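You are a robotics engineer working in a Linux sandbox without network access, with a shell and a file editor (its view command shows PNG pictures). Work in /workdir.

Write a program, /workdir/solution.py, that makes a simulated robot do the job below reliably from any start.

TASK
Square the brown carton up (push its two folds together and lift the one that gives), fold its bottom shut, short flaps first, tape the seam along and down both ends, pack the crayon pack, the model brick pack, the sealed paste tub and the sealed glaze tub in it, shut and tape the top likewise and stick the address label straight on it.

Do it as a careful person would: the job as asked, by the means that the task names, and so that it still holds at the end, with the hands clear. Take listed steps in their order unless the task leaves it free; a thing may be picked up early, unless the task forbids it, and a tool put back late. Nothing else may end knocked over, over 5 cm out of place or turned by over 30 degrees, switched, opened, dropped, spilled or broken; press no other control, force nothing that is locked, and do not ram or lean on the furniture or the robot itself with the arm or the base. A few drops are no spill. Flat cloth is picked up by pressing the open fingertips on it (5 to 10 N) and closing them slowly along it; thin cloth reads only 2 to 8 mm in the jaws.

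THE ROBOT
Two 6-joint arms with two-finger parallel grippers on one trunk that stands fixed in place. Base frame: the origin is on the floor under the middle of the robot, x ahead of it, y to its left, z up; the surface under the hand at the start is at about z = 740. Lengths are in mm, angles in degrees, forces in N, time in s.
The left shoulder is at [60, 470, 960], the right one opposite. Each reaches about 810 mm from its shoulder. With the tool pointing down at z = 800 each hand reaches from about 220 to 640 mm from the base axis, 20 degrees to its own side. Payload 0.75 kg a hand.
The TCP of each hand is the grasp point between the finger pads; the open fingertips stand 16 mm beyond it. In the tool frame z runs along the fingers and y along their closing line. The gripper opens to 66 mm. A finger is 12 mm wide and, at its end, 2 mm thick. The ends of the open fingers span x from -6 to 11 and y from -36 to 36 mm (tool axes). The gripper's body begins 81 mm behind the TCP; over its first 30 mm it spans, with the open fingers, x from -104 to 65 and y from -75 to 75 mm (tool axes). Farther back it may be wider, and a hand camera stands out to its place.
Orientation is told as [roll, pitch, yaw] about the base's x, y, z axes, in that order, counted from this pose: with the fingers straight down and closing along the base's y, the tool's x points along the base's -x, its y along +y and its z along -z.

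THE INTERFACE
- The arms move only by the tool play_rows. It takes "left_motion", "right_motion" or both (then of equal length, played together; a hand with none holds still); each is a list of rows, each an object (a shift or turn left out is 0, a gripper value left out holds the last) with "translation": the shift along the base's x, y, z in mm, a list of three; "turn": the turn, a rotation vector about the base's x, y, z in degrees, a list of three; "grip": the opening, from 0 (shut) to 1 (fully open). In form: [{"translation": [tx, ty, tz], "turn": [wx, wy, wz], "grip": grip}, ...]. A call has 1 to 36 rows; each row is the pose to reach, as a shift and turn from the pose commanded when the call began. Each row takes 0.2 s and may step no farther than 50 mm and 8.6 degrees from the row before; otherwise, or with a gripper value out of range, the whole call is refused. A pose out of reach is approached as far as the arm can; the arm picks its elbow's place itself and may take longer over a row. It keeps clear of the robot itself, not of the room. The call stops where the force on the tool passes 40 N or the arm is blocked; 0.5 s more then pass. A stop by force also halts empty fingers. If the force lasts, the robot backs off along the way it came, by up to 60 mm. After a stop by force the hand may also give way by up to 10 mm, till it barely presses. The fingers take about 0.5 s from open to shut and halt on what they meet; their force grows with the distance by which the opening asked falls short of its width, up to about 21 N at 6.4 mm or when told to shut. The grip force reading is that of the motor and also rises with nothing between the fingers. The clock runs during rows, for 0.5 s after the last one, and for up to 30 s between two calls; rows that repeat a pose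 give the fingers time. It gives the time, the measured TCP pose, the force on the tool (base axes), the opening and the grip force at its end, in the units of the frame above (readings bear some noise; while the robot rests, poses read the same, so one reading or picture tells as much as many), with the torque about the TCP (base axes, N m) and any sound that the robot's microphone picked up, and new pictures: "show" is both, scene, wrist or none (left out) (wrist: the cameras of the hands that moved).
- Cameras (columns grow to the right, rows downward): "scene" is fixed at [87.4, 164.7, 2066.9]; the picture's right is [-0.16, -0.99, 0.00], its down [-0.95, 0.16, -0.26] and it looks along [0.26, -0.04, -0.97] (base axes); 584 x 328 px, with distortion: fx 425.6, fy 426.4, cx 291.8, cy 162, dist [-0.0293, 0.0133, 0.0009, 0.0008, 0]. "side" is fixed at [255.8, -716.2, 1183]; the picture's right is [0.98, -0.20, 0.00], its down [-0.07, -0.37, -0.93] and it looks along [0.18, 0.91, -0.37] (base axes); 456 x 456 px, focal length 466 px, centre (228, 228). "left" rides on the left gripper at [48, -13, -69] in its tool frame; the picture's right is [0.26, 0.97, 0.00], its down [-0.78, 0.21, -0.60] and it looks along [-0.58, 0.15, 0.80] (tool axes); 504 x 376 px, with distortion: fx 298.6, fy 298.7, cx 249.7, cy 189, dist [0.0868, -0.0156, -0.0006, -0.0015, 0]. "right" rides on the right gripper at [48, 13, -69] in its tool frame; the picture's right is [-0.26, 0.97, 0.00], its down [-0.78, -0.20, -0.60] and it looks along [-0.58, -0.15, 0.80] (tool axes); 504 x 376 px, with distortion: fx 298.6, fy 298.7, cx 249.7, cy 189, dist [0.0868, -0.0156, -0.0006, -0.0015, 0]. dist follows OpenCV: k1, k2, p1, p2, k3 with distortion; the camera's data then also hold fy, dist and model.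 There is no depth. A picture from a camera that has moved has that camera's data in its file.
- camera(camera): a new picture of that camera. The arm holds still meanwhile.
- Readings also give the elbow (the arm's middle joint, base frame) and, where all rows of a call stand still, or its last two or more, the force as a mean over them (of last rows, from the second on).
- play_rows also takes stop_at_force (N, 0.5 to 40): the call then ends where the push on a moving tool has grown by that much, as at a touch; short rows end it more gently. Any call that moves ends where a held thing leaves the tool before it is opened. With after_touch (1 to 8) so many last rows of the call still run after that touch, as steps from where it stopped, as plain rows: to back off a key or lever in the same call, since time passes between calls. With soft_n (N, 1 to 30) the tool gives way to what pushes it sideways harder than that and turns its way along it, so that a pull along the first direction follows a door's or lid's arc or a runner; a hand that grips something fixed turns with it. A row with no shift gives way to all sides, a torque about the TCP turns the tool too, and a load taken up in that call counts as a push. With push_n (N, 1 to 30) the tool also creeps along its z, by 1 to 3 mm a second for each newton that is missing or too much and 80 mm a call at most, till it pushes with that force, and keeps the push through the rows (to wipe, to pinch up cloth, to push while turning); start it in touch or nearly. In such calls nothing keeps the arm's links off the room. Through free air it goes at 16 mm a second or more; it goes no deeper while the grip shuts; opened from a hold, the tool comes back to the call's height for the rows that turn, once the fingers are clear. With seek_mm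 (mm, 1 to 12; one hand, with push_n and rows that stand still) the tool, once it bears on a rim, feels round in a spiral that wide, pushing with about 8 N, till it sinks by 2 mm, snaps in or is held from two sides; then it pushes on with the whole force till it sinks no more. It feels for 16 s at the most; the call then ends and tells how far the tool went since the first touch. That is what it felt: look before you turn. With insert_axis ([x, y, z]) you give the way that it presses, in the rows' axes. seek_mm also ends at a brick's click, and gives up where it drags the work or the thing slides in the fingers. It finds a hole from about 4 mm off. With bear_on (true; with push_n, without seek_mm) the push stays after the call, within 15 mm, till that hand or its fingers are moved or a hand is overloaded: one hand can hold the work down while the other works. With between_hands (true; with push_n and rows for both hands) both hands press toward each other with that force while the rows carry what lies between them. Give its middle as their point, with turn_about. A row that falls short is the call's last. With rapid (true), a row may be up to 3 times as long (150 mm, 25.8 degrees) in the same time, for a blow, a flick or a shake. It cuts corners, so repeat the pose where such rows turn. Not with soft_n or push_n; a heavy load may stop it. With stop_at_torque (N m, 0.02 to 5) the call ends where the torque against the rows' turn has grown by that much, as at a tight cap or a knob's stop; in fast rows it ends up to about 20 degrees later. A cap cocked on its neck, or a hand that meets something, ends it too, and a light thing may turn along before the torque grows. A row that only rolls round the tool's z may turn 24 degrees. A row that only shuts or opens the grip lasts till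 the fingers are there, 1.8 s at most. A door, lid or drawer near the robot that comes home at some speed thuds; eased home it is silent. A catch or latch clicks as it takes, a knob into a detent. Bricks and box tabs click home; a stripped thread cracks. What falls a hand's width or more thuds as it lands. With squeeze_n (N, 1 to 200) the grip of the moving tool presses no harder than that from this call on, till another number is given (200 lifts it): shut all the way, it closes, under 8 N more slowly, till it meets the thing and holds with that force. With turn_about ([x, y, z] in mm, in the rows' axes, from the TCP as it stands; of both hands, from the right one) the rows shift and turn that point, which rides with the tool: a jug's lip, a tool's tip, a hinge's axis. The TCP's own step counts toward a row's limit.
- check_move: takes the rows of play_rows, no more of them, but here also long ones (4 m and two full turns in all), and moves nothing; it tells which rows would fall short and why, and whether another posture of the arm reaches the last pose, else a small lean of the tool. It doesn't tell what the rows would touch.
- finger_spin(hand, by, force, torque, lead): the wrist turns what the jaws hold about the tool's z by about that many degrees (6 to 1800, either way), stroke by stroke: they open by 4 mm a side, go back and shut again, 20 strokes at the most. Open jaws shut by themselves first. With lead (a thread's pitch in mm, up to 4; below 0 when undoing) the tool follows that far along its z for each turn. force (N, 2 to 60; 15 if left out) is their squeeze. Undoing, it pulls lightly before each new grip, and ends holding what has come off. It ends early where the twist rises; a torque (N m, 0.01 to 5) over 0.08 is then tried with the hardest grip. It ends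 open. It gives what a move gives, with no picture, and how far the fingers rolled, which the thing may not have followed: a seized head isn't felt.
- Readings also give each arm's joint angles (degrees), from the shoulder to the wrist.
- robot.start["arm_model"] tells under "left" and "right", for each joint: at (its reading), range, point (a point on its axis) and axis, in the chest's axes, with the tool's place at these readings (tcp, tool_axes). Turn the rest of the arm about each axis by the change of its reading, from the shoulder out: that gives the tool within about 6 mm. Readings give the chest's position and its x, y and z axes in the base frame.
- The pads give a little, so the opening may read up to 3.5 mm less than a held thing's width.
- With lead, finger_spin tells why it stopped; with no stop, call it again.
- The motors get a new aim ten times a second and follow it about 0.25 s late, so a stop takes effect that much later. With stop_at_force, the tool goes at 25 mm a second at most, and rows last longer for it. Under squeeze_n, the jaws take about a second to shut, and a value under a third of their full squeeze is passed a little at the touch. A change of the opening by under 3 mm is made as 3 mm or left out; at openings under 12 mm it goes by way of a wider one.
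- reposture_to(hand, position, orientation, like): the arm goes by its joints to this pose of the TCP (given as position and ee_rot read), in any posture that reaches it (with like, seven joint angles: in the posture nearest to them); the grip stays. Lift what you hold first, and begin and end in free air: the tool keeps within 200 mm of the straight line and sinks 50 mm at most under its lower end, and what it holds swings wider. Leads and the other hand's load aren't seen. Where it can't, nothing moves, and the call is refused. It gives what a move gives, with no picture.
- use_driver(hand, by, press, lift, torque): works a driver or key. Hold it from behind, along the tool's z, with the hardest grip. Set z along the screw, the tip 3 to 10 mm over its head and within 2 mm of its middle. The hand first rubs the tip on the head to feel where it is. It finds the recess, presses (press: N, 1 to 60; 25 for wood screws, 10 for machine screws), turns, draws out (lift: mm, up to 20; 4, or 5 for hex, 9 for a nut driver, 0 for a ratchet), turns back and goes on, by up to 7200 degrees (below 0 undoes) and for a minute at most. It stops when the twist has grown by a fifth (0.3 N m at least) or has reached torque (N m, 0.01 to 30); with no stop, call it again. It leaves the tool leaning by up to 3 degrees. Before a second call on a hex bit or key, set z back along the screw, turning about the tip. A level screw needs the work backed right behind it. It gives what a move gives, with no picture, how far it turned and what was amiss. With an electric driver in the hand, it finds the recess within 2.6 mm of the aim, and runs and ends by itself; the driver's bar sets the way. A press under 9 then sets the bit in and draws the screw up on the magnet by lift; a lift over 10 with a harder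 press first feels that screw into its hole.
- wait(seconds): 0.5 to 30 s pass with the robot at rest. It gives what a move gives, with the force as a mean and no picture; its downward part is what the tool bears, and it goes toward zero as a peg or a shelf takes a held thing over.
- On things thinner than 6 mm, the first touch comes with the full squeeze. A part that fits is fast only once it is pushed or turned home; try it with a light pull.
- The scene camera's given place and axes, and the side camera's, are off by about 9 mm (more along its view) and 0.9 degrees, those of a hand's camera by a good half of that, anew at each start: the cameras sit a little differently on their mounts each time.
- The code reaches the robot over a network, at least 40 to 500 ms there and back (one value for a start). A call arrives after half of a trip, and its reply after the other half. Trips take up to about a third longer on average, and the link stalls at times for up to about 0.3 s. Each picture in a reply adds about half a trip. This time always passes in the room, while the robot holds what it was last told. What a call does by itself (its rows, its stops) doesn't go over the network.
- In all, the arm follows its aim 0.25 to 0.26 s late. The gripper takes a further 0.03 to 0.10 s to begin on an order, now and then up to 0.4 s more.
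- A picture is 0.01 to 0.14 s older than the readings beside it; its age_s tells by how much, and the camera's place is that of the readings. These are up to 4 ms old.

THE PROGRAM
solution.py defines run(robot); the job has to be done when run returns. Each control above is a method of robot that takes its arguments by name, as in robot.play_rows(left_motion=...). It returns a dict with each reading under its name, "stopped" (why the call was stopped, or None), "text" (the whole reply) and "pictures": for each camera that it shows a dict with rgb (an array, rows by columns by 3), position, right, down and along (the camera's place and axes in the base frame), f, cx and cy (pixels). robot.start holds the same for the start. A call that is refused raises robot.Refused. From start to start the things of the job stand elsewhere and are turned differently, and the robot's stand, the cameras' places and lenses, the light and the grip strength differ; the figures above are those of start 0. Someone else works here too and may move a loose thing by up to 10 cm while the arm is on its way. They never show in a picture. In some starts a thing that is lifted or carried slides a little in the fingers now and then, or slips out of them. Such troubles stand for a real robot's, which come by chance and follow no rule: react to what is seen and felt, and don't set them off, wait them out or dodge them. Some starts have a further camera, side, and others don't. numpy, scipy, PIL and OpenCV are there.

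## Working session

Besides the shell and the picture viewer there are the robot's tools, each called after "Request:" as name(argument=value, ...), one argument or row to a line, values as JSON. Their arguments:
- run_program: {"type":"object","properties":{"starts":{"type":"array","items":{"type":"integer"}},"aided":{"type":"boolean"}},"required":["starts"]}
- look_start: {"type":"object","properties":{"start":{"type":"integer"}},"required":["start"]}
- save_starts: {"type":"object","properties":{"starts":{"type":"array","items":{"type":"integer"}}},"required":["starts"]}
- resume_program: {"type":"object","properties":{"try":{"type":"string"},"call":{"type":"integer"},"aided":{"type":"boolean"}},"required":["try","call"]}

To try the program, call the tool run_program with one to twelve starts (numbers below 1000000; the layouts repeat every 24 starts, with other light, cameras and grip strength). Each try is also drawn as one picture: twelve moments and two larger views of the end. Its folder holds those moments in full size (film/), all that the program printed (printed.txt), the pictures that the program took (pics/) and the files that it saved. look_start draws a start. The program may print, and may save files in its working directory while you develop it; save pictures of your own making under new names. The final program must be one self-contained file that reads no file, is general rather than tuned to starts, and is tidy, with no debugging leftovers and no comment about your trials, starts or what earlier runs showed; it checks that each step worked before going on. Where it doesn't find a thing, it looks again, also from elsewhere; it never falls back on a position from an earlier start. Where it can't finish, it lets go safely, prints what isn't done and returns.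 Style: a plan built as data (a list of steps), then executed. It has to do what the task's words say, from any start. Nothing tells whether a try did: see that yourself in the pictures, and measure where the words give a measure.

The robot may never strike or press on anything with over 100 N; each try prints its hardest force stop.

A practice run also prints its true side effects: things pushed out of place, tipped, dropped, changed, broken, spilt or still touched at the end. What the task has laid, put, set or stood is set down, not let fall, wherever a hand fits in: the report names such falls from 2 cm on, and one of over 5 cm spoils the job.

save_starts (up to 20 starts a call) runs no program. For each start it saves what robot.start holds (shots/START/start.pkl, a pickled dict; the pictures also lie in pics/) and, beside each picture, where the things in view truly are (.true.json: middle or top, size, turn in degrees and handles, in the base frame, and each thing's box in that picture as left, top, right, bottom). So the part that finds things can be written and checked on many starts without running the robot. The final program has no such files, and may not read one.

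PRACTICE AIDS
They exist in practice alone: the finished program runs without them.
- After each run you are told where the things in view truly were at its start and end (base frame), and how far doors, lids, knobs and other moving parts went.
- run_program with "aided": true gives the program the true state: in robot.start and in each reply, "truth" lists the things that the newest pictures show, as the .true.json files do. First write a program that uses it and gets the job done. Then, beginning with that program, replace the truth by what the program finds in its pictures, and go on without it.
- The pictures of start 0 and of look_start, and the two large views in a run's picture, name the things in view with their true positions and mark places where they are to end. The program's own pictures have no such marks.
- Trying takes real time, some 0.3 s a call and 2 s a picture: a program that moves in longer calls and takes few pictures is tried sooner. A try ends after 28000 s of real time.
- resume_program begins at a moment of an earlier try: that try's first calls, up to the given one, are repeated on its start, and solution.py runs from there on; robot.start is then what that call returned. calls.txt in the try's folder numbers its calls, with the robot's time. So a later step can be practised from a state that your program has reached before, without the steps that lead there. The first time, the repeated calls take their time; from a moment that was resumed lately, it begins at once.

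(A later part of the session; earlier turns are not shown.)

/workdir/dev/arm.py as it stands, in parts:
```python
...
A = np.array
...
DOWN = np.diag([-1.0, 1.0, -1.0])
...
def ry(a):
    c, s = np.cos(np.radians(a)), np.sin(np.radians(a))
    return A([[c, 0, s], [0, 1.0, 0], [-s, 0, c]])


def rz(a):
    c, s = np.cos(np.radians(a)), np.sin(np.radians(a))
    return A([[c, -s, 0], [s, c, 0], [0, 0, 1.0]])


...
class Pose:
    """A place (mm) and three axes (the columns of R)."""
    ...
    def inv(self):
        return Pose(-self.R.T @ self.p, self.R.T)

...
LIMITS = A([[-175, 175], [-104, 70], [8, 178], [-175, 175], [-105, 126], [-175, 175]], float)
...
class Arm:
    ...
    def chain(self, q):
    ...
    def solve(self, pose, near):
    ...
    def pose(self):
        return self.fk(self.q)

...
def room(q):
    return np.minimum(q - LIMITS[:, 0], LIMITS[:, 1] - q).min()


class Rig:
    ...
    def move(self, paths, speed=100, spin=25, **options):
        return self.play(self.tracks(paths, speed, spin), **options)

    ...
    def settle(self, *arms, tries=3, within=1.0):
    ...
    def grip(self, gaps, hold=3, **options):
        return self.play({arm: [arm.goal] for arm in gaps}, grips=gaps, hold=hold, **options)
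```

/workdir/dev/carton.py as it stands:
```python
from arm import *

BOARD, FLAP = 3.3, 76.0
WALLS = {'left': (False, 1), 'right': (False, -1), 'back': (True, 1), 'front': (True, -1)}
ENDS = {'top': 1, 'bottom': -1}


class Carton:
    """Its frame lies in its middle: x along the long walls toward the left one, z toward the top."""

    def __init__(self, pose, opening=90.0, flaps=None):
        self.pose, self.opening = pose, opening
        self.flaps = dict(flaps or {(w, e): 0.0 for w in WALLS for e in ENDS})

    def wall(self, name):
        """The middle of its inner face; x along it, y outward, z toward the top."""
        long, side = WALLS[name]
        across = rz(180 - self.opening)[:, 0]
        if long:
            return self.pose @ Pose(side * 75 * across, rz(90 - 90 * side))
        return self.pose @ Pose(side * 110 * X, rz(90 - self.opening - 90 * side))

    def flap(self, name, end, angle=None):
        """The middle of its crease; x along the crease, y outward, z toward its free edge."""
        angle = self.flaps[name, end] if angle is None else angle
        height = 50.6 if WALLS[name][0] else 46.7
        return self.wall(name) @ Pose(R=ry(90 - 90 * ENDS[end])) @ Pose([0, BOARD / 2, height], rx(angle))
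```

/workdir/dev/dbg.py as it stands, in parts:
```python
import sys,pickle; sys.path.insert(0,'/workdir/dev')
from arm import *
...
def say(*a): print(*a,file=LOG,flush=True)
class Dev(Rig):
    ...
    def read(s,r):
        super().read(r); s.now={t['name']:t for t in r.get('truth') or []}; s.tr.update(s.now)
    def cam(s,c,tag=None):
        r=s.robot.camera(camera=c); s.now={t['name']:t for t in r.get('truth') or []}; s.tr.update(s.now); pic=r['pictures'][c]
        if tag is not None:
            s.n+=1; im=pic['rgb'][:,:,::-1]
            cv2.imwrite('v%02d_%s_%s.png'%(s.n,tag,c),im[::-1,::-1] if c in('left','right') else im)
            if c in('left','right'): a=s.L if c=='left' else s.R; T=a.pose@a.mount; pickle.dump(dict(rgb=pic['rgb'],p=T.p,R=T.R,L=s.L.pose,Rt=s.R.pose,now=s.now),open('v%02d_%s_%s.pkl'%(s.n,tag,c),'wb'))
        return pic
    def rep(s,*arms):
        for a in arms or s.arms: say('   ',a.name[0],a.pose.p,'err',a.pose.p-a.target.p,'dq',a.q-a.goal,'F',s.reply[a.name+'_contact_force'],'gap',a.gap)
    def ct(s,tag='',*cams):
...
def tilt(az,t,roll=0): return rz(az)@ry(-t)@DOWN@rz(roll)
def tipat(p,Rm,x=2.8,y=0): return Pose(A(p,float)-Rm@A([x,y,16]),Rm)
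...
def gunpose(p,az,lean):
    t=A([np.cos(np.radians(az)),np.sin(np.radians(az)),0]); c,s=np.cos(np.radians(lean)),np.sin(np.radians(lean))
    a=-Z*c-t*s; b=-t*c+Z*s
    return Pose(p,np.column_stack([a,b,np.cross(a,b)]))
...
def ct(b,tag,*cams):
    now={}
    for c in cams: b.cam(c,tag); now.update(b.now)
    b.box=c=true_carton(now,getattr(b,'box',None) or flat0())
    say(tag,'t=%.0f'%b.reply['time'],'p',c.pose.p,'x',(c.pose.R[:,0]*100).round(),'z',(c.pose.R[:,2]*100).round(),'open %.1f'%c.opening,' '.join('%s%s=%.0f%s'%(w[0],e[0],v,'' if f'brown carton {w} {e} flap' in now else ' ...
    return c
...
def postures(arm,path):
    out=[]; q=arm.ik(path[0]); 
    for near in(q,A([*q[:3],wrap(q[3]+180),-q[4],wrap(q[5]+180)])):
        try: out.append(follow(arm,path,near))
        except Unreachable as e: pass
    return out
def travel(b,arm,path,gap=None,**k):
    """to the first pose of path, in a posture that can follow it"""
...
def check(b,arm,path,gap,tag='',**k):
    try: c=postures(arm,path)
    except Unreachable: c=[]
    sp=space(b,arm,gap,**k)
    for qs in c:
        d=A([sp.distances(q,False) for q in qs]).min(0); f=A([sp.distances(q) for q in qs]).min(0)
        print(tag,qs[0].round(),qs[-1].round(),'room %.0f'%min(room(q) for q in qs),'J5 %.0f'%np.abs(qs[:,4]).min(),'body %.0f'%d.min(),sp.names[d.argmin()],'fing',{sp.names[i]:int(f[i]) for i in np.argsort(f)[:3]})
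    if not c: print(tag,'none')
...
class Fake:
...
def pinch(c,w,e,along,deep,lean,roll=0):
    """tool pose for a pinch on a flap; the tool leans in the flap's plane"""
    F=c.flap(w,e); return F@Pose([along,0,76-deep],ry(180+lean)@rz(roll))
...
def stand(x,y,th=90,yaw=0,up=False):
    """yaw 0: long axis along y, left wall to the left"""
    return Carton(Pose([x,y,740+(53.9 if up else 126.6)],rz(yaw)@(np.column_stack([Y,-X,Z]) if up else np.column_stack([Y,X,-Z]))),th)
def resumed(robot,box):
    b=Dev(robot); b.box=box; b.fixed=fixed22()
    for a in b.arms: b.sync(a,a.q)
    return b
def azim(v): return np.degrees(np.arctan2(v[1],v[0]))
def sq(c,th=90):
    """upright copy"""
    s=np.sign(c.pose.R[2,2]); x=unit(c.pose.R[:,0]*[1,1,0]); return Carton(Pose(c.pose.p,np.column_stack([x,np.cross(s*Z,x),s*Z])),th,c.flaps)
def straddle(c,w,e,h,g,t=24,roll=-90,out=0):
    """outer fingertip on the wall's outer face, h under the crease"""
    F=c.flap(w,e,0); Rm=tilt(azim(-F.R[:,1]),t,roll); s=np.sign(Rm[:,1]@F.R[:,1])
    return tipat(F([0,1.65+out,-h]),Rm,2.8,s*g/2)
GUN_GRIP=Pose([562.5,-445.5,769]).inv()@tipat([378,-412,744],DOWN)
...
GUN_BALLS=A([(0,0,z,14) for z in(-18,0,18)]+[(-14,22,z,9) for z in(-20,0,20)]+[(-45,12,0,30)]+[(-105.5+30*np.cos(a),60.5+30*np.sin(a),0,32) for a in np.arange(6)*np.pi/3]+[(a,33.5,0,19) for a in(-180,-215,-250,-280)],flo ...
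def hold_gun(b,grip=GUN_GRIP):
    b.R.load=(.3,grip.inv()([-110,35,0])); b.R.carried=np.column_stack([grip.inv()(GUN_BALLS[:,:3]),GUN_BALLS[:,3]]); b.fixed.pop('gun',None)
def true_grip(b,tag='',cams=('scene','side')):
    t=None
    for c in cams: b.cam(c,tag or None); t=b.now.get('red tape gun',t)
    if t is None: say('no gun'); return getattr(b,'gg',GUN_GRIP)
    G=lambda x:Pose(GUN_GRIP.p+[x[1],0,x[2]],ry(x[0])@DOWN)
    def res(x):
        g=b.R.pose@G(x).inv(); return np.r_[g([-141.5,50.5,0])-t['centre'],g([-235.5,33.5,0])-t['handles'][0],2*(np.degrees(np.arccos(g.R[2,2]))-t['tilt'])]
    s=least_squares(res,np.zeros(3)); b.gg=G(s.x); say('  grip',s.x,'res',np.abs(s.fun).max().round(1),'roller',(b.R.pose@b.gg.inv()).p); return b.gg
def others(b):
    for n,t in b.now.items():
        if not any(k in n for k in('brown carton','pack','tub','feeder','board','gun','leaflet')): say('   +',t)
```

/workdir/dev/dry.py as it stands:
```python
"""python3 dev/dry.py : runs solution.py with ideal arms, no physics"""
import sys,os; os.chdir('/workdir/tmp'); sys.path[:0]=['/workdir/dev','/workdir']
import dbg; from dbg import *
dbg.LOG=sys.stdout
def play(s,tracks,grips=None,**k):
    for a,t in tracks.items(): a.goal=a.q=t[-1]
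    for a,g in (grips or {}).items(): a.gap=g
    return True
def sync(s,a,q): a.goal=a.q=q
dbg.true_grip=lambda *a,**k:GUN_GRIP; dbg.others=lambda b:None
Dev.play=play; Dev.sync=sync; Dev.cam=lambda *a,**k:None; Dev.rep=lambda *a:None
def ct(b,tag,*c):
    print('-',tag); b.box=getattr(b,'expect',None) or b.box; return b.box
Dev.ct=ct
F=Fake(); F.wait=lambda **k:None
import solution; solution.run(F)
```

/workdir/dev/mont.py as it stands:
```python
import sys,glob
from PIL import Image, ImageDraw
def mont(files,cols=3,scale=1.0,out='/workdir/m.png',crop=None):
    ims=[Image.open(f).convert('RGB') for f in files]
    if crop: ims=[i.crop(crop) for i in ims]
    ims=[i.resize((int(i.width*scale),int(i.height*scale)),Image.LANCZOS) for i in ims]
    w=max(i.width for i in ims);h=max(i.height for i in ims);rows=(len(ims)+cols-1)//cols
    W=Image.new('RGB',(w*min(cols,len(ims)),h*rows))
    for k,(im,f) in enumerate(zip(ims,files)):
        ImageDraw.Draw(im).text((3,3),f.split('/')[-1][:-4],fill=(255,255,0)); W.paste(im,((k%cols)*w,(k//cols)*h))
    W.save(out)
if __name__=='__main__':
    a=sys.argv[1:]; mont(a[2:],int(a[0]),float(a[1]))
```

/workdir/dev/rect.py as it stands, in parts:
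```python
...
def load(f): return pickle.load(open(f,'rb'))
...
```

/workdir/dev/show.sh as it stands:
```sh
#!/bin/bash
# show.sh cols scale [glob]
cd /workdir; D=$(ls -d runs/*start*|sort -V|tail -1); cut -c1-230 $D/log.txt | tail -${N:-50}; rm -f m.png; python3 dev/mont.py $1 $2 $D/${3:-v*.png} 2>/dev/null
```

View /workdir/m.png

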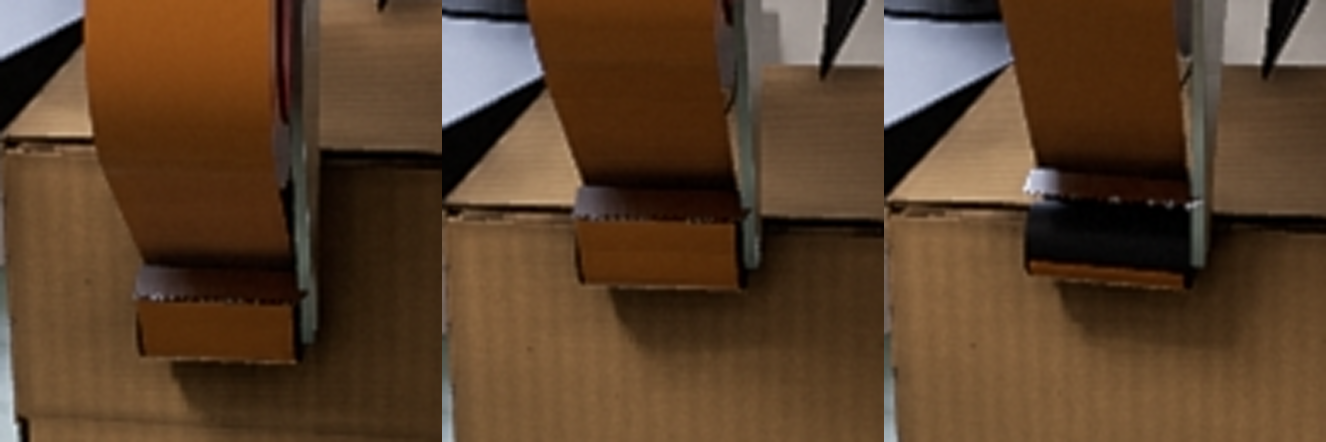

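```bash
cd /workdir
cat >> dev/dbg.py <<'E'
def taus(b,a):
    tool,el,wr,J=a.chain(a.q); piv=[a.shoulder,a.shoulder,el,wr,wr,wr]
    F=A(b.reply[a.name+'_contact_force']); T=A(b.reply[a.name+'_ft_torque'])
    tau=A([j@(T+np.cross(tool.p-p,F)/1000) for j,p in zip(J,piv)]); d=a.q-a.solve(a.aim,a.q)
    say('      tau',np.round(tau,2).tolist(),'q-cmd',np.round(d,2).tolist())
E
sed -i 's/^dbg.true_grip=/dbg.taus=lambda *a:None; dbg.true_grip=/' dev/dry.py
cat > solution.py <<'E'
import sys; sys.path.insert(0,'/workdir/dev')
from dbg import *
def run(robot):
    b=resumed(robot,stand(433,-105,90,14.5)); L,R=b.arms; e='bottom'; b.box.flaps.update({('left',e):88,('right',e):88,('back',e):90,('front',e):90}); hold_gun(b); c=sq(b.ct('start','scene','side'))
    az=azim(c.pose.R[:,0]); t=c.pose.R[:,0]; mid=c.pose([0,0,-52.3])
    H=lambda z:tipat(mid+t*75+Z*z,tilt(az+180,30,0),7.7)
    b.move({L:H(0)},speed=25,forces={L:-Z*28}); g=true_grip(b); R.point=g.inv().p
    P=lambda s,z,l:gunpose(mid+t*s+Z*z,az,l)@g
    W=-125.3
    b.move({R:P(W-25,-50,-40)}); b.settle(R); g=true_grip(b); taus(b,R)
    def st(tag):
        b.ct(tag,'side'); true_grip(b,cams=('scene',)); b.rep(R); taus(b,R)
    b.move({R:P(W,-50,-40)},speed=15)
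    for f in(2,4,6,8):
        b.move({R:P(W,-50,-40)},forces={R:t*f},hold=2); st('f%d'%f)
    b.move({R:P(W,-25,-40)},speed=20); st('up1')
    b.move({R:P(W,0,-35)},speed=20); st('up2')
    for a,l in((30,-30),(60,-15),(90,0)):
        u=np.radians(a); b.move({R:P(-113.3-12*np.cos(u),12*np.sin(u)+2,l)},speed=15,forces={R:t*8*np.cos(u)-Z*8*np.sin(u)**2}); st('e%d'%a)
    b.move({R:P(-50,12,10)},speed=25); st('top'); b.cam('left','top'); b.cam('scene','top'); others(b)
E
python3 dev/dry.py 2>&1 | tail -3
```

```text
  File "/workdir/dev/arm.py", line 251, in tracks
    raise Unreachable(f'{arm.name} {q.round()}')
arm.Unreachable: right [  11.    8.  141. -176.   57.   46.]
```

Request:
resume_program(
  try="040_start22",
  call=270,
  aided=true,
)

```text
start 22: the program crashed; ended at 426 s after 7 calls; force stops 0; side effects: carton back bottom is still touched; carton front bottom is still touched; tape gun is still touched; picture: runs/042_start22/film.png
truly, at the start (base frame, mm): crayon pack middle [305.0, 290.0, 758.0], turned -90.0 degrees; brown carton inside top [350.0, -10.0, 818.0], turned -90.0 degrees; model brick pack middle [395.0, 200.0, 765.0], turned -90.0 degrees; sealed paste tub middle [395.0, 310.0, 768.0], turned -90.0 degrees; sealed glaze tub middle [305.0, 182.0, 767.0], turned -90.0 degrees; address label middle [529.0, 245.0, 815.0], turned -90.0 degrees; label feeder middle [555.0, 245.0, 777.0], turned -90.0 degrees; brown carton left bottom flap middle [310.0, 25.0, 748.0], turned to 0.0 degrees (shut 90.0, open 0.0); brown carton front bottom flap middle [306.0, -10.0, 742.0], turned to 0.0 degrees (shut 90.0, open 0.0); brown carton left wall middle [395.0, 25.0, 748.0], turned to 2.0 degrees (shut 90.0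, open 0.0); order parts board middle [350.0, 250.0, 744.0], turned -90.0 degrees; brown carton back wall middle [395.0, -160.0, 751.0], turned to 178.0 degrees (shut 90.0, open 0.0); brown carton back bottom flap middle [306.0, -160.0, 751.0], turned to 0.0 degrees (shut 90.0, open 0.0); brown carton left top flap middle [480.0, 25.0, 748.0], turned to 0.0 degrees (shut 90.0, open 0.0); brown carton front top flap middle [484.0, -10.0, 742.0], turned to 0.0 degrees (shut 90.0, open 0.0); brown carton right bottom flap middle [310.0, -195.0, 744.0], turned to -0.0 degrees (shut 90.0, open 0.0)
truly, at the end (base frame, mm): brown carton middle [358.0, -123.0, 867.0], turned -76.0 degrees; crayon pack middle [305.0, 290.0, 758.0], turned -90.0 degrees; brown carton inside top [432.0, -103.0, 912.0], turned -76.0 degrees; sealed paste tub middle [395.0, 310.0, 768.0], turned -90.0 degrees; sealed glaze tub middle [305.0, 182.0, 767.0], turned -90.0 degrees; address label middle [529.0, 245.0, 815.0], turned -90.0 degrees; brown carton left bottom flap middle [414.0, -34.0, 913.0], turned to 90.0 degrees (shut 90.0, open 0.0); red tape gun middle [493.0, -297.0, 1021.0], turned -31.0 degrees; brown carton left wall middle [405.0, 3.0, 866.0], turned to 88.4 degrees (shut 90.0, open 0.0); brown carton front bottom flap middle [395.0, -113.0, 918.0], turned to 90.3 degrees (shut 90.0, open 0.0); brown carton back bottom flap middle [471.0, -98.0, 918.0], turned to 90.3 degrees (shut 90.0, open 0.0); brown carton back wall middle [508.0, -89.0, 867.0], turned to 91.6 degrees (shut 90.0, open 0.0); brown carton right bottom flap middle [452.0, -177.0, 915.0], turned to 90.0 degrees (shut 90.0, open 0.0); brown carton front top flap middle [359.0, -123.0, 779.0], turned to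 1.3 degrees (shut 90.0, open 0.0); brown carton back top flap middle [507.0, -90.0, 779.0], turned to 0.9 degrees (shut 90.0, open 0.0); brown carton right wall middle [461.0, -214.0, 868.0], turned to 88.4 degrees (shut 90.0, open 0.0)
truly, parts that move: brown carton left bottom flap turns from 90 (shut) to 0 (open) degrees: 0 at the start, 0 to 90.1 on the way, 90 at the end; brown carton front bottom flap turns from 90 (shut) to 0 (open) degrees: 0 at the start, 0 to 90.3 on the way, 90.3 at the end; brown carton left wall turns from 90 (shut) to 0 (open) degrees: 2 at the start, 2 to 88.5 on the way, 88.4 at the end; brown carton back wall turns from 90 (shut) to 0 (open) degrees: 178 at the start, 91.5 to 178 on the way, 91.6 at the end; brown carton back bottom flap turns from 90 (shut) to 0 (open) degrees: 0 at the start, 0 to 90.3 on the way, 90.3 at the end; brown carton left top flap turns from 90 (shut) to 0 (open) degrees: 0 at the start, 0 to 0 on the way, 0 at the end; brown carton front top flap turns from 90 (shut) to 0 (open) degrees: 0 at the start, -0.7 to 1.3 on the way, 1.3 at the end; brown carton right bottom flap turns from 90 (shut) to 0 (open) degrees: -0 at the start, -0 to 90.1 on the way, 90 at the end
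Traceback (most recent call last):
  File "solution.py", line 10, in run
    b.move({R:P(W-25,-50,-40)}); b.settle(R); g=true_grip(b); taus(b,R)
    ~~~~~~^^^^^^^^^^^^^^^^^^^^^
  File "/workdir/dev/arm.py", line 256, in move
    return self.play(self.tracks(paths, speed, spin), **options)
                     ~~~~~~~~~~~^^^^^^^^^^^^^^^^^^^^
  File "/workdir/dev/arm.py", line 251, in tracks
    raise Unreachable(f'{arm.name} {q.round()}')
arm.Unreachable: right [ 15.   0. 139. 183.  44.  21.]
```

```bash
cd /workdir; cat > dev/crop.py <<'E'
"""crop.py cols scale x y w h glob  (latest run)"""
import sys,glob,cv2,numpy as np,os
cols=int(sys.argv[1]); sc=float(sys.argv[2]); x,y,w,h=map(int,sys.argv[3:7]); D=sorted(glob.glob('/workdir/runs/*start*'))[-1]
fs=sorted(f for g in sys.argv[7:] for f in glob.glob(g if '/' in g else D+'/'+g)); ims=[]
for f in fs:
    im=cv2.resize(cv2.imread(f)[y:y+h,x:x+w],None,fx=sc,fy=sc,interpolation=cv2.INTER_CUBIC if sc>1 else cv2.INTER_AREA); cv2.putText(im,os.path.basename(f)[:-4],(2,12),0,.4,(0,255,255)); ims.append(im)
ims+=[ims[0]*0]*(-len(ims)%cols); cv2.imwrite('/workdir/m.png',np.vstack([np.hstack(ims[i:i+cols]) for i in range(0,len(ims),cols)]))
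E
N=70 dev/show.sh 1 1 none | sed 's/lt=.*rms//' ; python3 dev/crop.py 5 1.6 110 130 170 200 'v*_[fuet]*_side.png'; tail -1 runs/042*/calls.txt
```

```text
start t=425 p [ 435.5 -106.2  866.5] x [-25.  97.  -0.] z [  -0.   -0. -100.] open 88.5  0.3
  grip [-8.9  2.2  3.7] res 0.7 roller [ 507.7 -263.4  874.6]
277 426.1 s cameraTraceback (most recent call last):
  File "/workdir/dev/crop.py", line 7, in <module>
    ims+=[ims[0]*0]*(-len(ims)%cols); cv2.imwrite('/workdir/m.png',np.vstack([np.hstack(ims[i:i+cols]) for i in range(0,len(ims),cols)]))
          ~~~^^^
IndexError: list index out of range
```

View /workdir/m.png

```text
The path /workdir/m.png does not exist. Please provide a valid path.
```

```bash
cd /workdir; cat > tmp/t2.py <<'E'
import sys; sys.path.insert(0,'/workdir/dev')
from dbg import *
b=Dev(Fake()); L,R=b.arms; R.error=np.zeros(11)
def path(mid,az,l0,l1,down=45):
    t=A([np.cos(np.radians(az)),np.sin(np.radians(az)),0]); P=lambda s,z,l:gunpose(mid+t*s+Z*z,az,l)
    return [P(-150,-down,l0),P(-125,-down,l0),P(-125,0,l0),P(-113,12,0),P(0,12,15),P(113,12,35),P(125,0,l1),P(125,-down,l1),P(135,-down,30)]
for roll in(180,):
 for droop in(0,8):
  g=Pose(GUN_GRIP.p,ry(-droop)@DOWN@rz(roll))
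  for az in(90,100,110,120):
   print('roll',roll,'droop',droop,'az',az,' y=-60,-90,-120,-150,-180')
   for x in(410,450,490):
    row=''
    for y in(-60,-90,-120,-150,-180):
      s=''
      for zt in(918.9,846.2):
        try: c=postures(R,[p@g for p in path(A([x,y,zt]),az,-40,70)])
        except Unreachable: c=[]
        if c:
            qs=max(c,key=lambda qs:min(room(q) for q in qs)); rm=np.minimum(qs-LIMITS[:,0],LIMITS[:,1]-qs).min(0); s+='J%d:%2.0f,%2.0f,%2.0f/'%(rm.argmin()+1,rm.min(),qs[:,2].min(),np.abs(qs[:,4]).min())
        else: s+='-----------/'
      row+=s+' '
    print(x,row)
E
python3 tmp/t2.py; python3 -c "
import pickle;s=pickle.load(open('shots/22/start.pkl','rb'));print([(j.get('range')) for j in s['arm_model']['right']['joints']] if isinstance(s['arm_model']['right'],dict) and 'joints' in s['arm_model']['right'] else s['arm_model']['right'])"
```

```text
roll 180 droop 0 az 90  y=-60,-90,-120,-150,-180
410 -----------/-----------/ -----------/-----------/ -----------/-----------/ -----------/-----------/ J2: 2,30,46/-----------/ 
450 -----------/-----------/ -----------/-----------/ -----------/-----------/ -----------/-----------/ -----------/-----------/ 
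490 -----------/-----------/ -----------/-----------/ -----------/-----------/ -----------/-----------/ -----------/-----------/ 
roll 180 droop 0 az 100  y=-60,-90,-120,-150,-180
410 -----------/-----------/ -----------/-----------/ -----------/-----------/ J2: 9,45,40/J2: 1,44,54/ J2:17,60,36/J2: 9,60,52/ 
450 -----------/-----------/ -----------/-----------/ -----------/-----------/ J2: 6,38,37/-----------/ J2:15,56,34/J2: 6,55,50/ 
490 -----------/-----------/ -----------/-----------/ -----------/-----------/ J2: 1,26,35/-----------/ J2:12,49,33/J2: 3,49,47/ 
roll 180 droop 0 az 110  y=-60,-90,-120,-150,-180
410 -----------/-----------/ J2: 6,39,35/-----------/ J2:15,57,33/J2: 7,56,49/ J2:21,69,32/J2:13,69,48/ J2:27,80,31/J2:18,80,48/ 
450 -----------/-----------/ J2: 4,33,33/-----------/ J2:13,53,31/J2: 5,52,46/ J2:20,67,31/J2:11,66,46/ J2:25,78,31/J2:16,77,47/ 
490 -----------/-----------/ -----------/-----------/ J2:11,48,29/J2: 3,47,43/ J2:18,62,29/J2: 9,62,44/ J2:24,74,30/J2:15,73,44/ 
roll 180 droop 0 az 120  y=-60,-90,-120,-150,-180
410 J2:14,54,30/J2: 5,53,44/ J2:20,67,30/J2:12,67,45/ J2:26,78,30/J2:17,78,46/ J2:30,88,31/J2:21,87,47/ J2:35,97,30/J2:25,96,47/ 
450 J2:13,51,28/J2: 4,51,41/ J2:19,65,29/J2:11,65,43/ J2:25,77,29/J2:16,76,44/ J2:30,86,30/J2:20,86,45/ J2:34,95,30/J2:24,94,45/ 
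490 J2:11,47,26/J2: 2,46,38/ J2:18,62,27/J2: 9,62,40/ J2:23,74,28/J2:15,73,41/ J2:28,84,28/J2:19,83,42/ J2:33,92,29/J2:23,92,43/ 
roll 180 droop 8 az 90  y=-60,-90,-120,-150,-180
410 -----------/-----------/ -----------/-----------/ -----------/-----------/ -----------/-----------/ -----------/-----------/ 
450 -----------/-----------/ -----------/-----------/ -----------/-----------/ -----------/-----------/ -----------/-----------/ 
490 -----------/-----------/ -----------/-----------/ -----------/-----------/ -----------/-----------/ -----------/-----------/ 
roll 180 droop 8 az 100  y=-60,-90,-120,-150,-180
410 -----------/-----------/ -----------/-----------/ -----------/-----------/ -----------/-----------/ J2:12,47,22/J2: 4,47,38/ 
450 -----------/-----------/ -----------/-----------/ -----------/-----------/ -----------/-----------/ J2: 9,41,22/J2: 1,41,36/ 
490 -----------/-----------/ -----------/-----------/ -----------/-----------/ -----------/-----------/ J2: 4,31,20/-----------/ 
roll 180 droop 8 az 110  y=-60,-90,-120,-150,-180
410 -----------/-----------/ -----------/-----------/ J2: 9,42,21/J2: 1,43,35/ J2:17,59,18/J2: 9,59,34/ J2:23,71,16/J2:15,71,33/ 
450 -----------/-----------/ -----------/-----------/ J2: 7,38,19/-----------/ J2:16,56,17/J2: 8,56,32/ J2:22,69,17/J2:14,69,32/ 
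490 -----------/-----------/ -----------/-----------/ J2: 3,29,16/-----------/ J2:14,51,16/J2: 6,51,30/ J2:20,65,16/J2:12,65,31/ 
roll 180 droop 8 az 120  y=-60,-90,-120,-150,-180
410 J2: 8,39,17/-----------/ J2:16,57,16/J2: 8,57,31/ J2:23,70,17/J2:14,70,32/ J2:28,80,17/J2:19,81,32/ J2:33,90,17/J2:23,90,33/ 
450 J2: 6,36,15/-----------/ J2:15,55,15/J2: 7,55,29/ J2:22,68,16/J2:14,68,30/ J2:27,79,16/J2:19,79,31/ J2:32,88,17/J2:23,89,32/ 
490 J2: 4,30,13/-----------/ J2:14,52,14/J2: 6,52,27/ J2:21,65,14/J2:12,66,28/ J2:26,76,15/J2:17,77,29/ J2:31,86,16/J2:22,86,30/ 
{'at': [55.56, 34.4, 0.0, 46.9, 0.06, 99.64, 55.26], 'range': [[-175.0, 175.0], [-104.0, 70.0], [0.0, 0.0], [2.0, 178.0], [-175.0, 175.0], [-105.0, 126.0], [-175.0, 175.0]], 'point': [[60.0, -470.0, -48.0], [60.0, -470.0, 0.0], [60.0, -470.0, 0.0], [183.6, -289.7, 213.9], [295.4, -126.6, 244.1], [351.3, -45.1, 259.3], [350.3, -46.5, 154.5]], 'axis': [[0.0, 0.0, 1.0], [-0.8248, 0.5655, 0.0], [0.0, 0.0, 0.0], [-0.8248, 0.5655, 0.0], [0.559, 0.8153, 0.1513], [-0.8248, 0.5654, 0.001], [-0.0101, -0.0129, -0.9999]], 'slides': [False, False, False, False, False, False, False], 'tcp': [349.4, -47.7, 59.5], 'tool_axes': [[-0.9999, -0.0046, 0.0094], [-0.0048, 0.9999, -0.0129], [-0.0093, -0.0129, -0.9999]]}
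```

```bash
cd /workdir
cat >> dev/dbg.py <<'E'
def carry(b,goal,e='bottom'):
    L,R=b.arms; c=sq(b.box); G=pinch(c,'back',e,0,15,30,180); G2=pinch(goal,'back',e,0,15,30,180)
    b.travel(R,[G@Pose([0,0,-45]),G,G2],gap=30); b.move({R:G},speed=50); b.settle(R); b.grip({R:0},hold=4)
    b.move({R:[G+[0,0,3],G2+[0,0,3],G2]},speed=50); b.settle(R); b.grip({R:30}); b.move({R:G2@Pose([0,0,-60])})
    b.box=Carton(goal.pose,90,c.flaps); return b.ct('carried','scene','side')
def overfold(b,e='bottom'):
    L,R=b.arms; c=sq(b.box)
    S=lambda h,g,out=1:{a:straddle(c,w,e,h,g,24,r,out) for a,w,r in((L,'left',-90),(R,'right',90))}
    for a in(R,L): b.travel(a,[S(-60,60)[a],S(38,60)[a]],gap=60)
    b.move(S(-20,60,4)); b.settle(L,R); b.move(S(36,60),speed=30)
    for g in(50,40,30,22,17,17): b.move(S(37,g),speed=30,grips={L:g,R:g},hold=2)
    b.robot.wait(seconds=3); b.move(S(37,60,3),speed=30,grips={L:60,R:60}); b.move(S(-70,60,3))
    b.box.flaps['left',e]=b.box.flaps['right',e]=90; return b.ct('overfolded','side','scene')
def fold_long(b,e='bottom',tl=45,roll=25):
    L,R=b.arms; c=sq(b.box); az=azim(c.pose.R[:,0]); t=c.pose.R[:,0]; co=lambda a:np.cos(np.radians(a))
    far,near=('back','front') if c.pose.R[0,1]>0 else ('front','back')
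    F=lambda ang,out=4.5,r=62:{a:tipat(c.flap(w,e,ang)([0,out,r])+t*s*13*co(ang),tilt(z,38+(tl-38)*co(ang),roll*co(ang))) for a,w,z,s in((R,far,az,1),(L,near,az+180,-1))}
    N=lambda ang,f=7:{a:-c.flap(w,e,ang).R[:,1]*f for a,w in((R,far),(L,near))}
    O=lambda ang:F(ang,9*co(ang)+1,62-ang/8)
    for a in(R,L): b.travel(a,[F(0,22)[a],F(45)[a],F(92)[a]],gap=0)
    b.move(F(0,16)); b.settle(L,R)
    for ang in(15,30,45,60,75,90): b.move(O(ang),speed=40,forces=N(ang))
    b.move(O(92),forces=N(90,11)); b.ct('shut','scene'); b.robot.wait(seconds=4)
    for ang,f in((70,3),(50,0),(35,0)): b.move(O(ang),speed=40,forces=N(ang,f))
    b.move({a:a.target+[0,0,40] for a in b.arms}); b.box.flaps['back',e]=b.box.flaps['front',e]=52; return b.ct('long','scene','side')
GUN_GRIP=Pose([562.5,-445.5,769]).inv()@tipat([378,-412,744],DOWN@rz(180))
def hold_gun(b,grip=GUN_GRIP):
    b.R.load=(.3,grip.inv()([-110,35,0])); b.R.carried=np.column_stack([grip.inv()(GUN_BALLS[:,:3]),GUN_BALLS[:,3]]); b.fixed.pop('gun',None)
E
sed -i 's/ry(x\[0\])@DOWN)/ry(x[0])@GUN_GRIP.R)/' dev/dbg.py
cat > solution.py <<'E'
import sys; sys.path.insert(0,'/workdir/dev')
from dbg import *
def run(robot):
    b=resumed(robot,stand(420,-65,90,0)); L,R=b.arms; e='bottom'; b.box.flaps.update({('left',e):72,('right',e):72}); b.ct('start','scene','side')
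    carry(b,stand(420,-120,90,25)); overfold(b); c=sq(fold_long(b))
    az=azim(c.pose.R[:,0]); t=c.pose.R[:,0]; mid=c.pose([0,0,-52.3])
    H=lambda z:tipat(mid+t*75+Z*z,tilt(az+180,30,0),7.7)
    G=Pose([562.5,-445.5,769])@GUN_GRIP
    b.travel(R,[G+[0,0,90],G],gap=60); b.move({R:G+[0,0,20]}); b.settle(R); b.move({R:G},speed=40); b.grip({R:0},hold=4)
    hold_gun(b); b.move({R:G+[0,0,70]},speed=100)
    P=lambda s,z,l:gunpose(mid+t*s+Z*z,az,l)@GUN_GRIP
    b.travel(R,[P(-170,-20,-20),P(-125,-45,-40),P(0,12,10),P(125,-45,70)]); true_grip(b,'gun'); b.cam('right','gun')
    b.travel(L,[H(70),H(-5)],gap=66); b.move({L:H(38)}); b.settle(L)
    b.move({L:H(0)},speed=25,forces={L:-Z*26}); b.ct('held','scene','side'); b.rep()
E
python3 dev/dry.py 2>&1 | grep -v off; for r in -25 25; do python3 - <<E
import sys; sys.path.insert(0,'/workdir/dev')
from dbg import *
b=Dev(Fake()); L,R=b.arms; c=b.box=stand(420,-120,90,25); e='bottom'; az=115; t=c.pose.R[:,0]; co=lambda a:np.cos(np.radians(a))
for tl in(45,52):
 for ang in(0,45,90):
  c.flaps['back',e]=c.flaps['front',e]=ang; c.flaps['left',e]=c.flaps['right',e]=90
  b.check(R,[tipat(c.flap('back',e,ang)([0,9*co(ang)+1,62-ang/8])+t*13*co(ang),tilt(az,38+(tl-38)*co(ang),$r*co(ang)))],0,f'roll $r tl {tl} a {ang}',other=False)
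E
done | cut -c1-170 | awk 'NR%2'
```

```text
- start
  travel r 2 [ 32.  34.  53.  29.  76. -57.] [ 30.  44.  43.  34.  89. -80.] clear 16 ('back', 'bottom')
- carried
  travel r 2 [22. 23. 72. 28. 85. -1.] [22. 28. 83. 29. 70. -8.] clear 56 ('right', 'bottom')
  travel l 2 [56. 37. 50.  1. 74. 79.] [56. 39. 65.  2. 56. 78.] clear 56 ('left', 'bottom')
- overfolded
  travel r 2 [ 26.  52.  31.  49.  93. -55.] [ 28.  30.  79.  43.  72. -97.] clear 6 ('back', 'bottom')
  travel l 2 [ 67.  46.  43.  -4.  50. -24.] [58. 50. 43.  3. 54. -9.] clear 6 ('front', 'bottom')
- shut
- long
  travel r 2 [   9.    7.  125.    4.   48. -168.] [   9.   21.  128.    4.   30. -168.] clear 36 gun
  travel r 1 [  4.   2. 128. -26. -45.  46.] [  82.   49.   69.   77.  -63. -125.] clear 43 right
  travel l 1 [ 56.  36.  52.   2.  67. -11.] [ 56.  37.  64.   3.  53. -13.] clear 29 ('back', 'bottom')
- held
roll -25 tl 45 a 0 [  26.   46.   43.   49.   89. -109.] [  26.   46.   43.   49.   89. -109.] room 24 J5 89 body 13 ('back', 'bottom') fing {('back', 'bottom'): -3, 'bac
roll -25 tl 45 a 45 [  27.   34.   66.   47.   80. -110.] [  27.   34.   66.   47.   80. -110.] room 36 J5 80 body 21 ('back', 'bottom') fing {('back', 'bottom'): 2, ('fr
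roll -25 tl 45 a 90 [ 28.  32.  75.  43.  74. -95.] [ 28.  32.  75.  43.  74. -95.] room 38 J5 74 body 30 ('back', 'bottom') fing {('back', 'bottom'): -2, ('front', 'bott
roll -25 tl 52 a 0 [  25.   46.   47.   56.   87. -114.] [  25.   46.   47.   56.   87. -114.] room 24 J5 87 body 5 ('back', 'bottom') fing {('back', 'bottom'): -5, 'back
roll -25 tl 52 a 45 [  25.   34.   68.   52.   80. -113.] [  25.   34.   68.   52.   80. -113.] room 36 J5 80 body 14 ('back', 'bottom') fing {('back', 'bottom'): 2, ('fr
roll -25 tl 52 a 90 [ 28.  32.  75.  43.  74. -95.] [ 28.  32.  75.  43.  74. -95.] room 38 J5 74 body 30 ('back', 'bottom') fing {('back', 'bottom'): -2, ('front', 'bott
roll 25 tl 45 a 0 [ 26.  46.  41.  49.  89. -59.] [ 26.  46.  41.  49.  89. -59.] room 24 J5 89 body 5 ('back', 'bottom') fing {('back', 'bottom'): -2, 'back': 59, ('left
roll 25 tl 45 a 45 [ 27.  34.  66.  47.  80. -74.] [ 27.  34.  66.  47.  80. -74.] room 36 J5 80 body 14 ('back', 'bottom') fing {('back', 'bottom'): 1, ('front', 'bottom
roll 25 tl 45 a 90 [ 28.  32.  75.  43.  74. -95.] [ 28.  32.  75.  43.  74. -95.] room 38 J5 74 body 30 ('back', 'bottom') fing {('back', 'bottom'): -2, ('front', 'botto
roll 25 tl 52 a 0 [ 25.  46.  45.  56.  88. -63.] [ 25.  46.  45.  56.  88. -63.] room 24 J5 88 body -8 ('back', 'bottom') fing {('back', 'bottom'): -7, 'back': 59, ('lef
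roll 25 tl 52 a 45 [ 25.  35.  67.  52.  80. -77.] [ 25.  35.  67.  52.  80. -77.] room 35 J5 80 body 6 ('back', 'bottom') fing {('back', 'bottom'): 1, ('front', 'bottom'
roll 25 tl 52 a 90 [ 28.  32.  75.  43.  74. -95.] [ 28.  32.  75.  43.  74. -95.] room 38 J5 74 body 30 ('back', 'bottom') fing {('back', 'bottom'): -2, ('front', 'botto
```

```bash
cd /workdir; sed -i 's/tl=45,roll=25/tl=46,roll=-25/' dev/dbg.py; python3 dev/dry.py 2>&1 | tail -1
```

```text
- held
```

Request:
resume_program(
  try="036_start22",
  call=166,
  aided=true,
)

```text
start 22: the program ran to its end; ended at 446 s after 95 calls; force stops 0; side effects: carton back bottom is still touched; carton front bottom is still touched; tape gun is still touched; picture: runs/043_start22/film.png
truly, at the start (base frame, mm): crayon pack middle [305.0, 290.0, 758.0], turned -90.0 degrees; brown carton inside top [350.0, -10.0, 818.0], turned -90.0 degrees; model brick pack middle [395.0, 200.0, 765.0], turned -90.0 degrees; sealed paste tub middle [395.0, 310.0, 768.0], turned -90.0 degrees; sealed glaze tub middle [305.0, 182.0, 767.0], turned -90.0 degrees; address label middle [529.0, 245.0, 815.0], turned -90.0 degrees; label feeder middle [555.0, 245.0, 777.0], turned -90.0 degrees; brown carton left bottom flap middle [310.0, 25.0, 748.0], turned to 0.0 degrees (shut 90.0, open 0.0); brown carton front bottom flap middle [306.0, -10.0, 742.0], turned to 0.0 degrees (shut 90.0, open 0.0); brown carton left wall middle [395.0, 25.0, 748.0], turned to 2.0 degrees (shut 90.0, open 0.0); order parts board middle [350.0, 250.0, 744.0], turned -90.0 degrees; brown carton back wall middle [395.0, -160.0, 751.0], turned to 178.0 degrees (shut 90.0, open 0.0); brown carton back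 bottom flap middle [306.0, -160.0, 751.0], turned to 0.0 degrees (shut 90.0, open 0.0); brown carton left top flap middle [480.0, 25.0, 748.0], turned to 0.0 degrees (shut 90.0, open 0.0); brown carton front top flap middle [484.0, -10.0, 742.0], turned to 0.0 degrees (shut 90.0, open 0.0); brown carton right bottom flap middle [310.0, -195.0, 744.0], turned to -0.0 degrees (shut 90.0, open 0.0)
truly, at the end (base frame, mm): brown carton middle [349.0, -146.0, 866.0], turned -70.0 degrees; crayon pack middle [305.0, 290.0, 758.0], turned -90.0 degrees; brown carton inside top [421.0, -119.0, 911.0], turned -70.0 degrees; model brick pack middle [395.0, 200.0, 765.0], turned -90.0 degrees; sealed paste tub middle [395.0, 310.0, 768.0], turned -90.0 degrees; sealed glaze tub middle [305.0, 182.0, 767.0], turned -90.0 degrees; address label middle [529.0, 245.0, 815.0], turned -90.0 degrees; brown carton left bottom flap middle [396.0, -47.0, 913.0], turned to 90.8 degrees (shut 90.0, open 0.0); red tape gun middle [517.0, -364.0, 1010.0], turned 86.0 degrees; brown carton left wall middle [382.0, -11.0, 866.0], turned to 92.3 degrees (shut 90.0, open 0.0); brown carton back bottom flap middle [455.0, -100.0, 917.0], turned to 90.4 degrees (shut 90.0, open 0.0); brown carton front bottom flap middle [384.0, -133.0, 917.0], turned to 90.4 degrees (shut 90.0, open 0.0); brown carton back wall middle [491.0, -87.0, 866.0], turned to 87.7 degrees (shut 90.0, open 0.0); brown carton right bottom flap middle [443.0, -186.0, 911.0], turned to 93.8 degrees (shut 90.0, open 0.0); brown carton back top flap middle [489.0, -88.0, 778.0], turned to 2.1 degrees (shut 90.0, open 0.0); brown carton front top flap middle [349.0, -145.0, 778.0], turned to 0.8 degrees (shut 90.0, open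 0.0)
truly, parts that move: brown carton left bottom flap turns from 90 (shut) to 0 (open) degrees: 0 at the start, 0 to 154.8 on the way, 90.8 at the end; brown carton front bottom flap turns from 90 (shut) to 0 (open) degrees: 0 at the start, -0.7 to 90.4 on the way, 90.4 at the end; brown carton left wall turns from 90 (shut) to 0 (open) degrees: 2 at the start, 2 to 92.4 on the way, 92.3 at the end; brown carton back wall turns from 90 (shut) to 0 (open) degrees: 178 at the start, 87.6 to 178 on the way, 87.7 at the end; brown carton back bottom flap turns from 90 (shut) to 0 (open) degrees: 0 at the start, -1.8 to 90.4 on the way, 90.4 at the end; brown carton left top flap turns from 90 (shut) to 0 (open) degrees: 0 at the start, 0 to 0.4 on the way, 0.4 at the end; brown carton front top flap turns from 90 (shut) to 0 (open) degrees: 0 at the start, -1.7 to 2.4 on the way, 0.8 at the end; brown carton right bottom flap turns from 90 (shut) to 0 (open) degrees: -0 at the start, -0 to 158.2 on the way, 93.8 at the end
STOP stopped in row 2 (left hand): the held thing left the tool; the commanded pose is now the measured one
STOP stopped in row 2 (right hand): the held thing left the tool; the commanded pose is now the measured one
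```

```bash
cd /workdir; dev/show.sh 3 0.7 'v*_[gh][ue]*_[sr][ii]*.png' | grep -v off; tail -1 runs/043*/calls.txt
```

```text
start t=306 p [420.5 -65.4 866.4] x [ -2. 100.   0.] z [   0.    0. -100.] open 88.9 lt=0? lb=73 rt=-0 rb=70 bt=2 bb=-1 ft=0? fb=-1 rms 0.2
  travel r 2 [ 31.  36.  49.  30.  80. -57.] [ 30.  44.  43.  34.  89. -80.] clear 16 ('back', 'bottom')
carried t=332 p [ 418.7 -119.6  866.4] x [-43.  90.   0.] z [   0.    0. -100.] open 88.5 lt=0 lb=73 rt=-0? rb=70 bt=1 bb=-0 ft=0? fb=-1 rms 0.3
  travel r 2 [23. 24. 72. 28. 85. -1.] [23. 28. 83. 29. 71. -8.] clear 55 ('right', 'bottom')
  travel l 2 [56. 36. 51.  1. 73. 80.] [56. 39. 65.  2. 56. 78.] clear 56 ('left', 'bottom')
overfolded t=370 p [ 417.6 -120.6  866.4] x [-43.  90.   0.] z [  -0.    0. -100.] open 89.5 lt=0 lb=89 rt=-0 rb=94 bt=1? bb=-0 ft=0? fb=-1 rms 0.2
  travel r 2 [  26.   50.   35.   50.   92. -107.] [ 28.  30.  79.  43.  73. -96.] clear 6 ('back', 'bottom')
  travel l 2 [67. 45. 45. -5. 48. 28.] [59. 50. 43.  2. 53. -9.] clear 5 ('front', 'bottom')
shut t=399 p [ 425.8 -121.2  866.3] x [-34.  94.   0.] z [  -0.    0. -100.] open 87.4 lt=0? lb=90 rt=-0? rb=94 bt=4 bb=90 ft=-2 fb=83 rms 0.3
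long t=409 p [ 417.9 -117.   866.5] x [-34.  94.   0.] z [  -0.   -0. -100.] open 92.4 lt=0? lb=89 rt=-0? rb=94 bt=1 bb=52 ft=2 fb=48 rms 0.2
  travel r 2 [   9.    7.  125.    4.   48. -168.] [   9.   21.  128.    4.   30. -168.] clear 36 gun
  travel r 1 [  6.  -3. 134. -15. -44.  37.] [  81.   56.   55.   83.  -65. -133.] clear 42 right
  grip [-9.   1.6  3.3] res 0.4 roller [ 505.1 -266.6  897.9]
  travel l 1 [ 55.  36.  52.   6.  67. -19.] [ 55.  37.  64.   7.  54. -21.] clear 23 ('front', 'bottom')
held t=446 p [ 419.8 -116.4  866.5] x [-34.  94.  -0.] z [  -0.   -0. -100.] open 92.3 lt=0? lb=91 rt=-0? rb=94 bt=2 bb=90 ft=1 fb=90 rms 0.3
    l [391.2 -43.8 935.4] err [-0.7  1.5 -1.1] dq [-0.1 -0.   0.1  0.3  0.4 -0.4] F [1.8, -1.4, 28.6] gap 64.9
    r [ 516.5 -363.7 1057. ] err [-0.3 -0.  -6.3] dq [-0.   0.5  0.3 -0.1  0.   0. ] F [-0.9, 1.4, -1.6] gap 21.9
261 446.0 s camera
```

View /workdir/m.png

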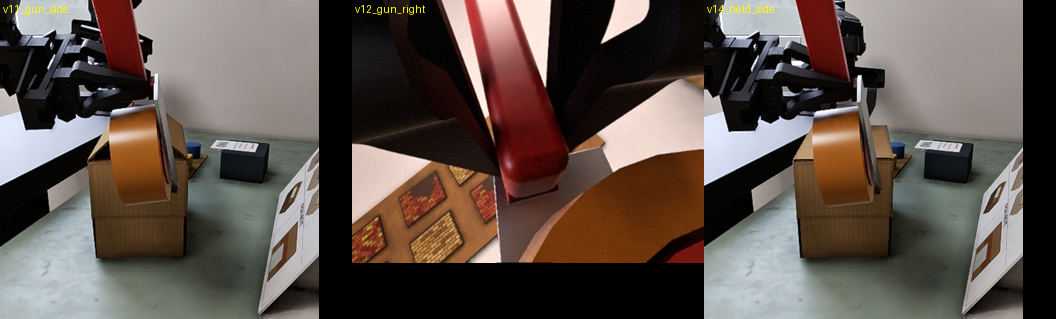

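```bash
cd /workdir; cat > solution.py <<'E'
import sys; sys.path.insert(0,'/workdir/dev')
from dbg import *
def run(robot):
    b=resumed(robot,stand(420,-116,90,20)); L,R=b.arms; e='bottom'; b.box.flaps.update({('left',e):88,('right',e):88,('back',e):90,('front',e):90}); hold_gun(b); c=sq(b.ct('start','scene','side'))
    az=azim(c.pose.R[:,0]); t=c.pose.R[:,0]; mid=c.pose([0,0,-52.3])
    H=lambda z:tipat(mid+t*75+Z*z,tilt(az+180,30,0),7.7)
    b.move({L:H(0)},speed=25,forces={L:-Z*28}); g=true_grip(b); R.point=g.inv().p
    P=lambda s,z,l:gunpose(mid+t*s+Z*z,az,l)@g
    W=-125.3
    b.move({R:P(W-25,-50,-40)}); b.settle(R); g=true_grip(b); taus(b,R)
    def st(tag):
        b.ct(tag,'side'); true_grip(b,cams=('scene',)); b.rep(R); taus(b,R)
    b.move({R:P(W,-50,-40)},speed=15)
    for f in(2,4,6,8):
        b.move({R:P(W,-50,-40)},forces={R:t*f},hold=2); st('f%d'%f)
    b.move({R:P(W,-25,-40)},speed=20); st('up1')
    b.move({R:P(W,0,-35)},speed=20); st('up2')
    for a,l in((30,-30),(60,-15),(90,0)):
        u=np.radians(a); b.move({R:P(-113.3-12*np.cos(u),12*np.sin(u)+2,l)},speed=15,forces={R:t*8*np.cos(u)-Z*8*np.sin(u)**2}); st('e%d'%a)
    b.move({R:P(-50,12,10)},speed=25); st('top'); b.cam('left','top'); b.cam('scene','top'); others(b)
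E
python3 - <<'E'
s=open('/workdir/dev/dry.py').read()
s=s.replace("F=Fake();","F=Fake()\nif len(sys.argv)>1:\n    for n,q in zip(('left','right'),eval(sys.argv[1])):\n        a=Arm(n); P=a.chain(A(q,float))[0]; F.start[n+'_joint angles']=list(np.insert(A(q,float),2,0)); F.start[n+'_position']=P.p; F.start[n+'_ee_rot']=Rotation.from_matrix(P.R@DOWN).as_euler('xyz',degrees=True)\nF;")
open('/workdir/dev/dry.py','w').write(s)
E
python3 dev/dry.py "[[55,37,64,7,54,-21],[6,-3,134,-15,-44,37]]" 2>&1 | tail -3
```

```text
- e60
- e90
- top
```

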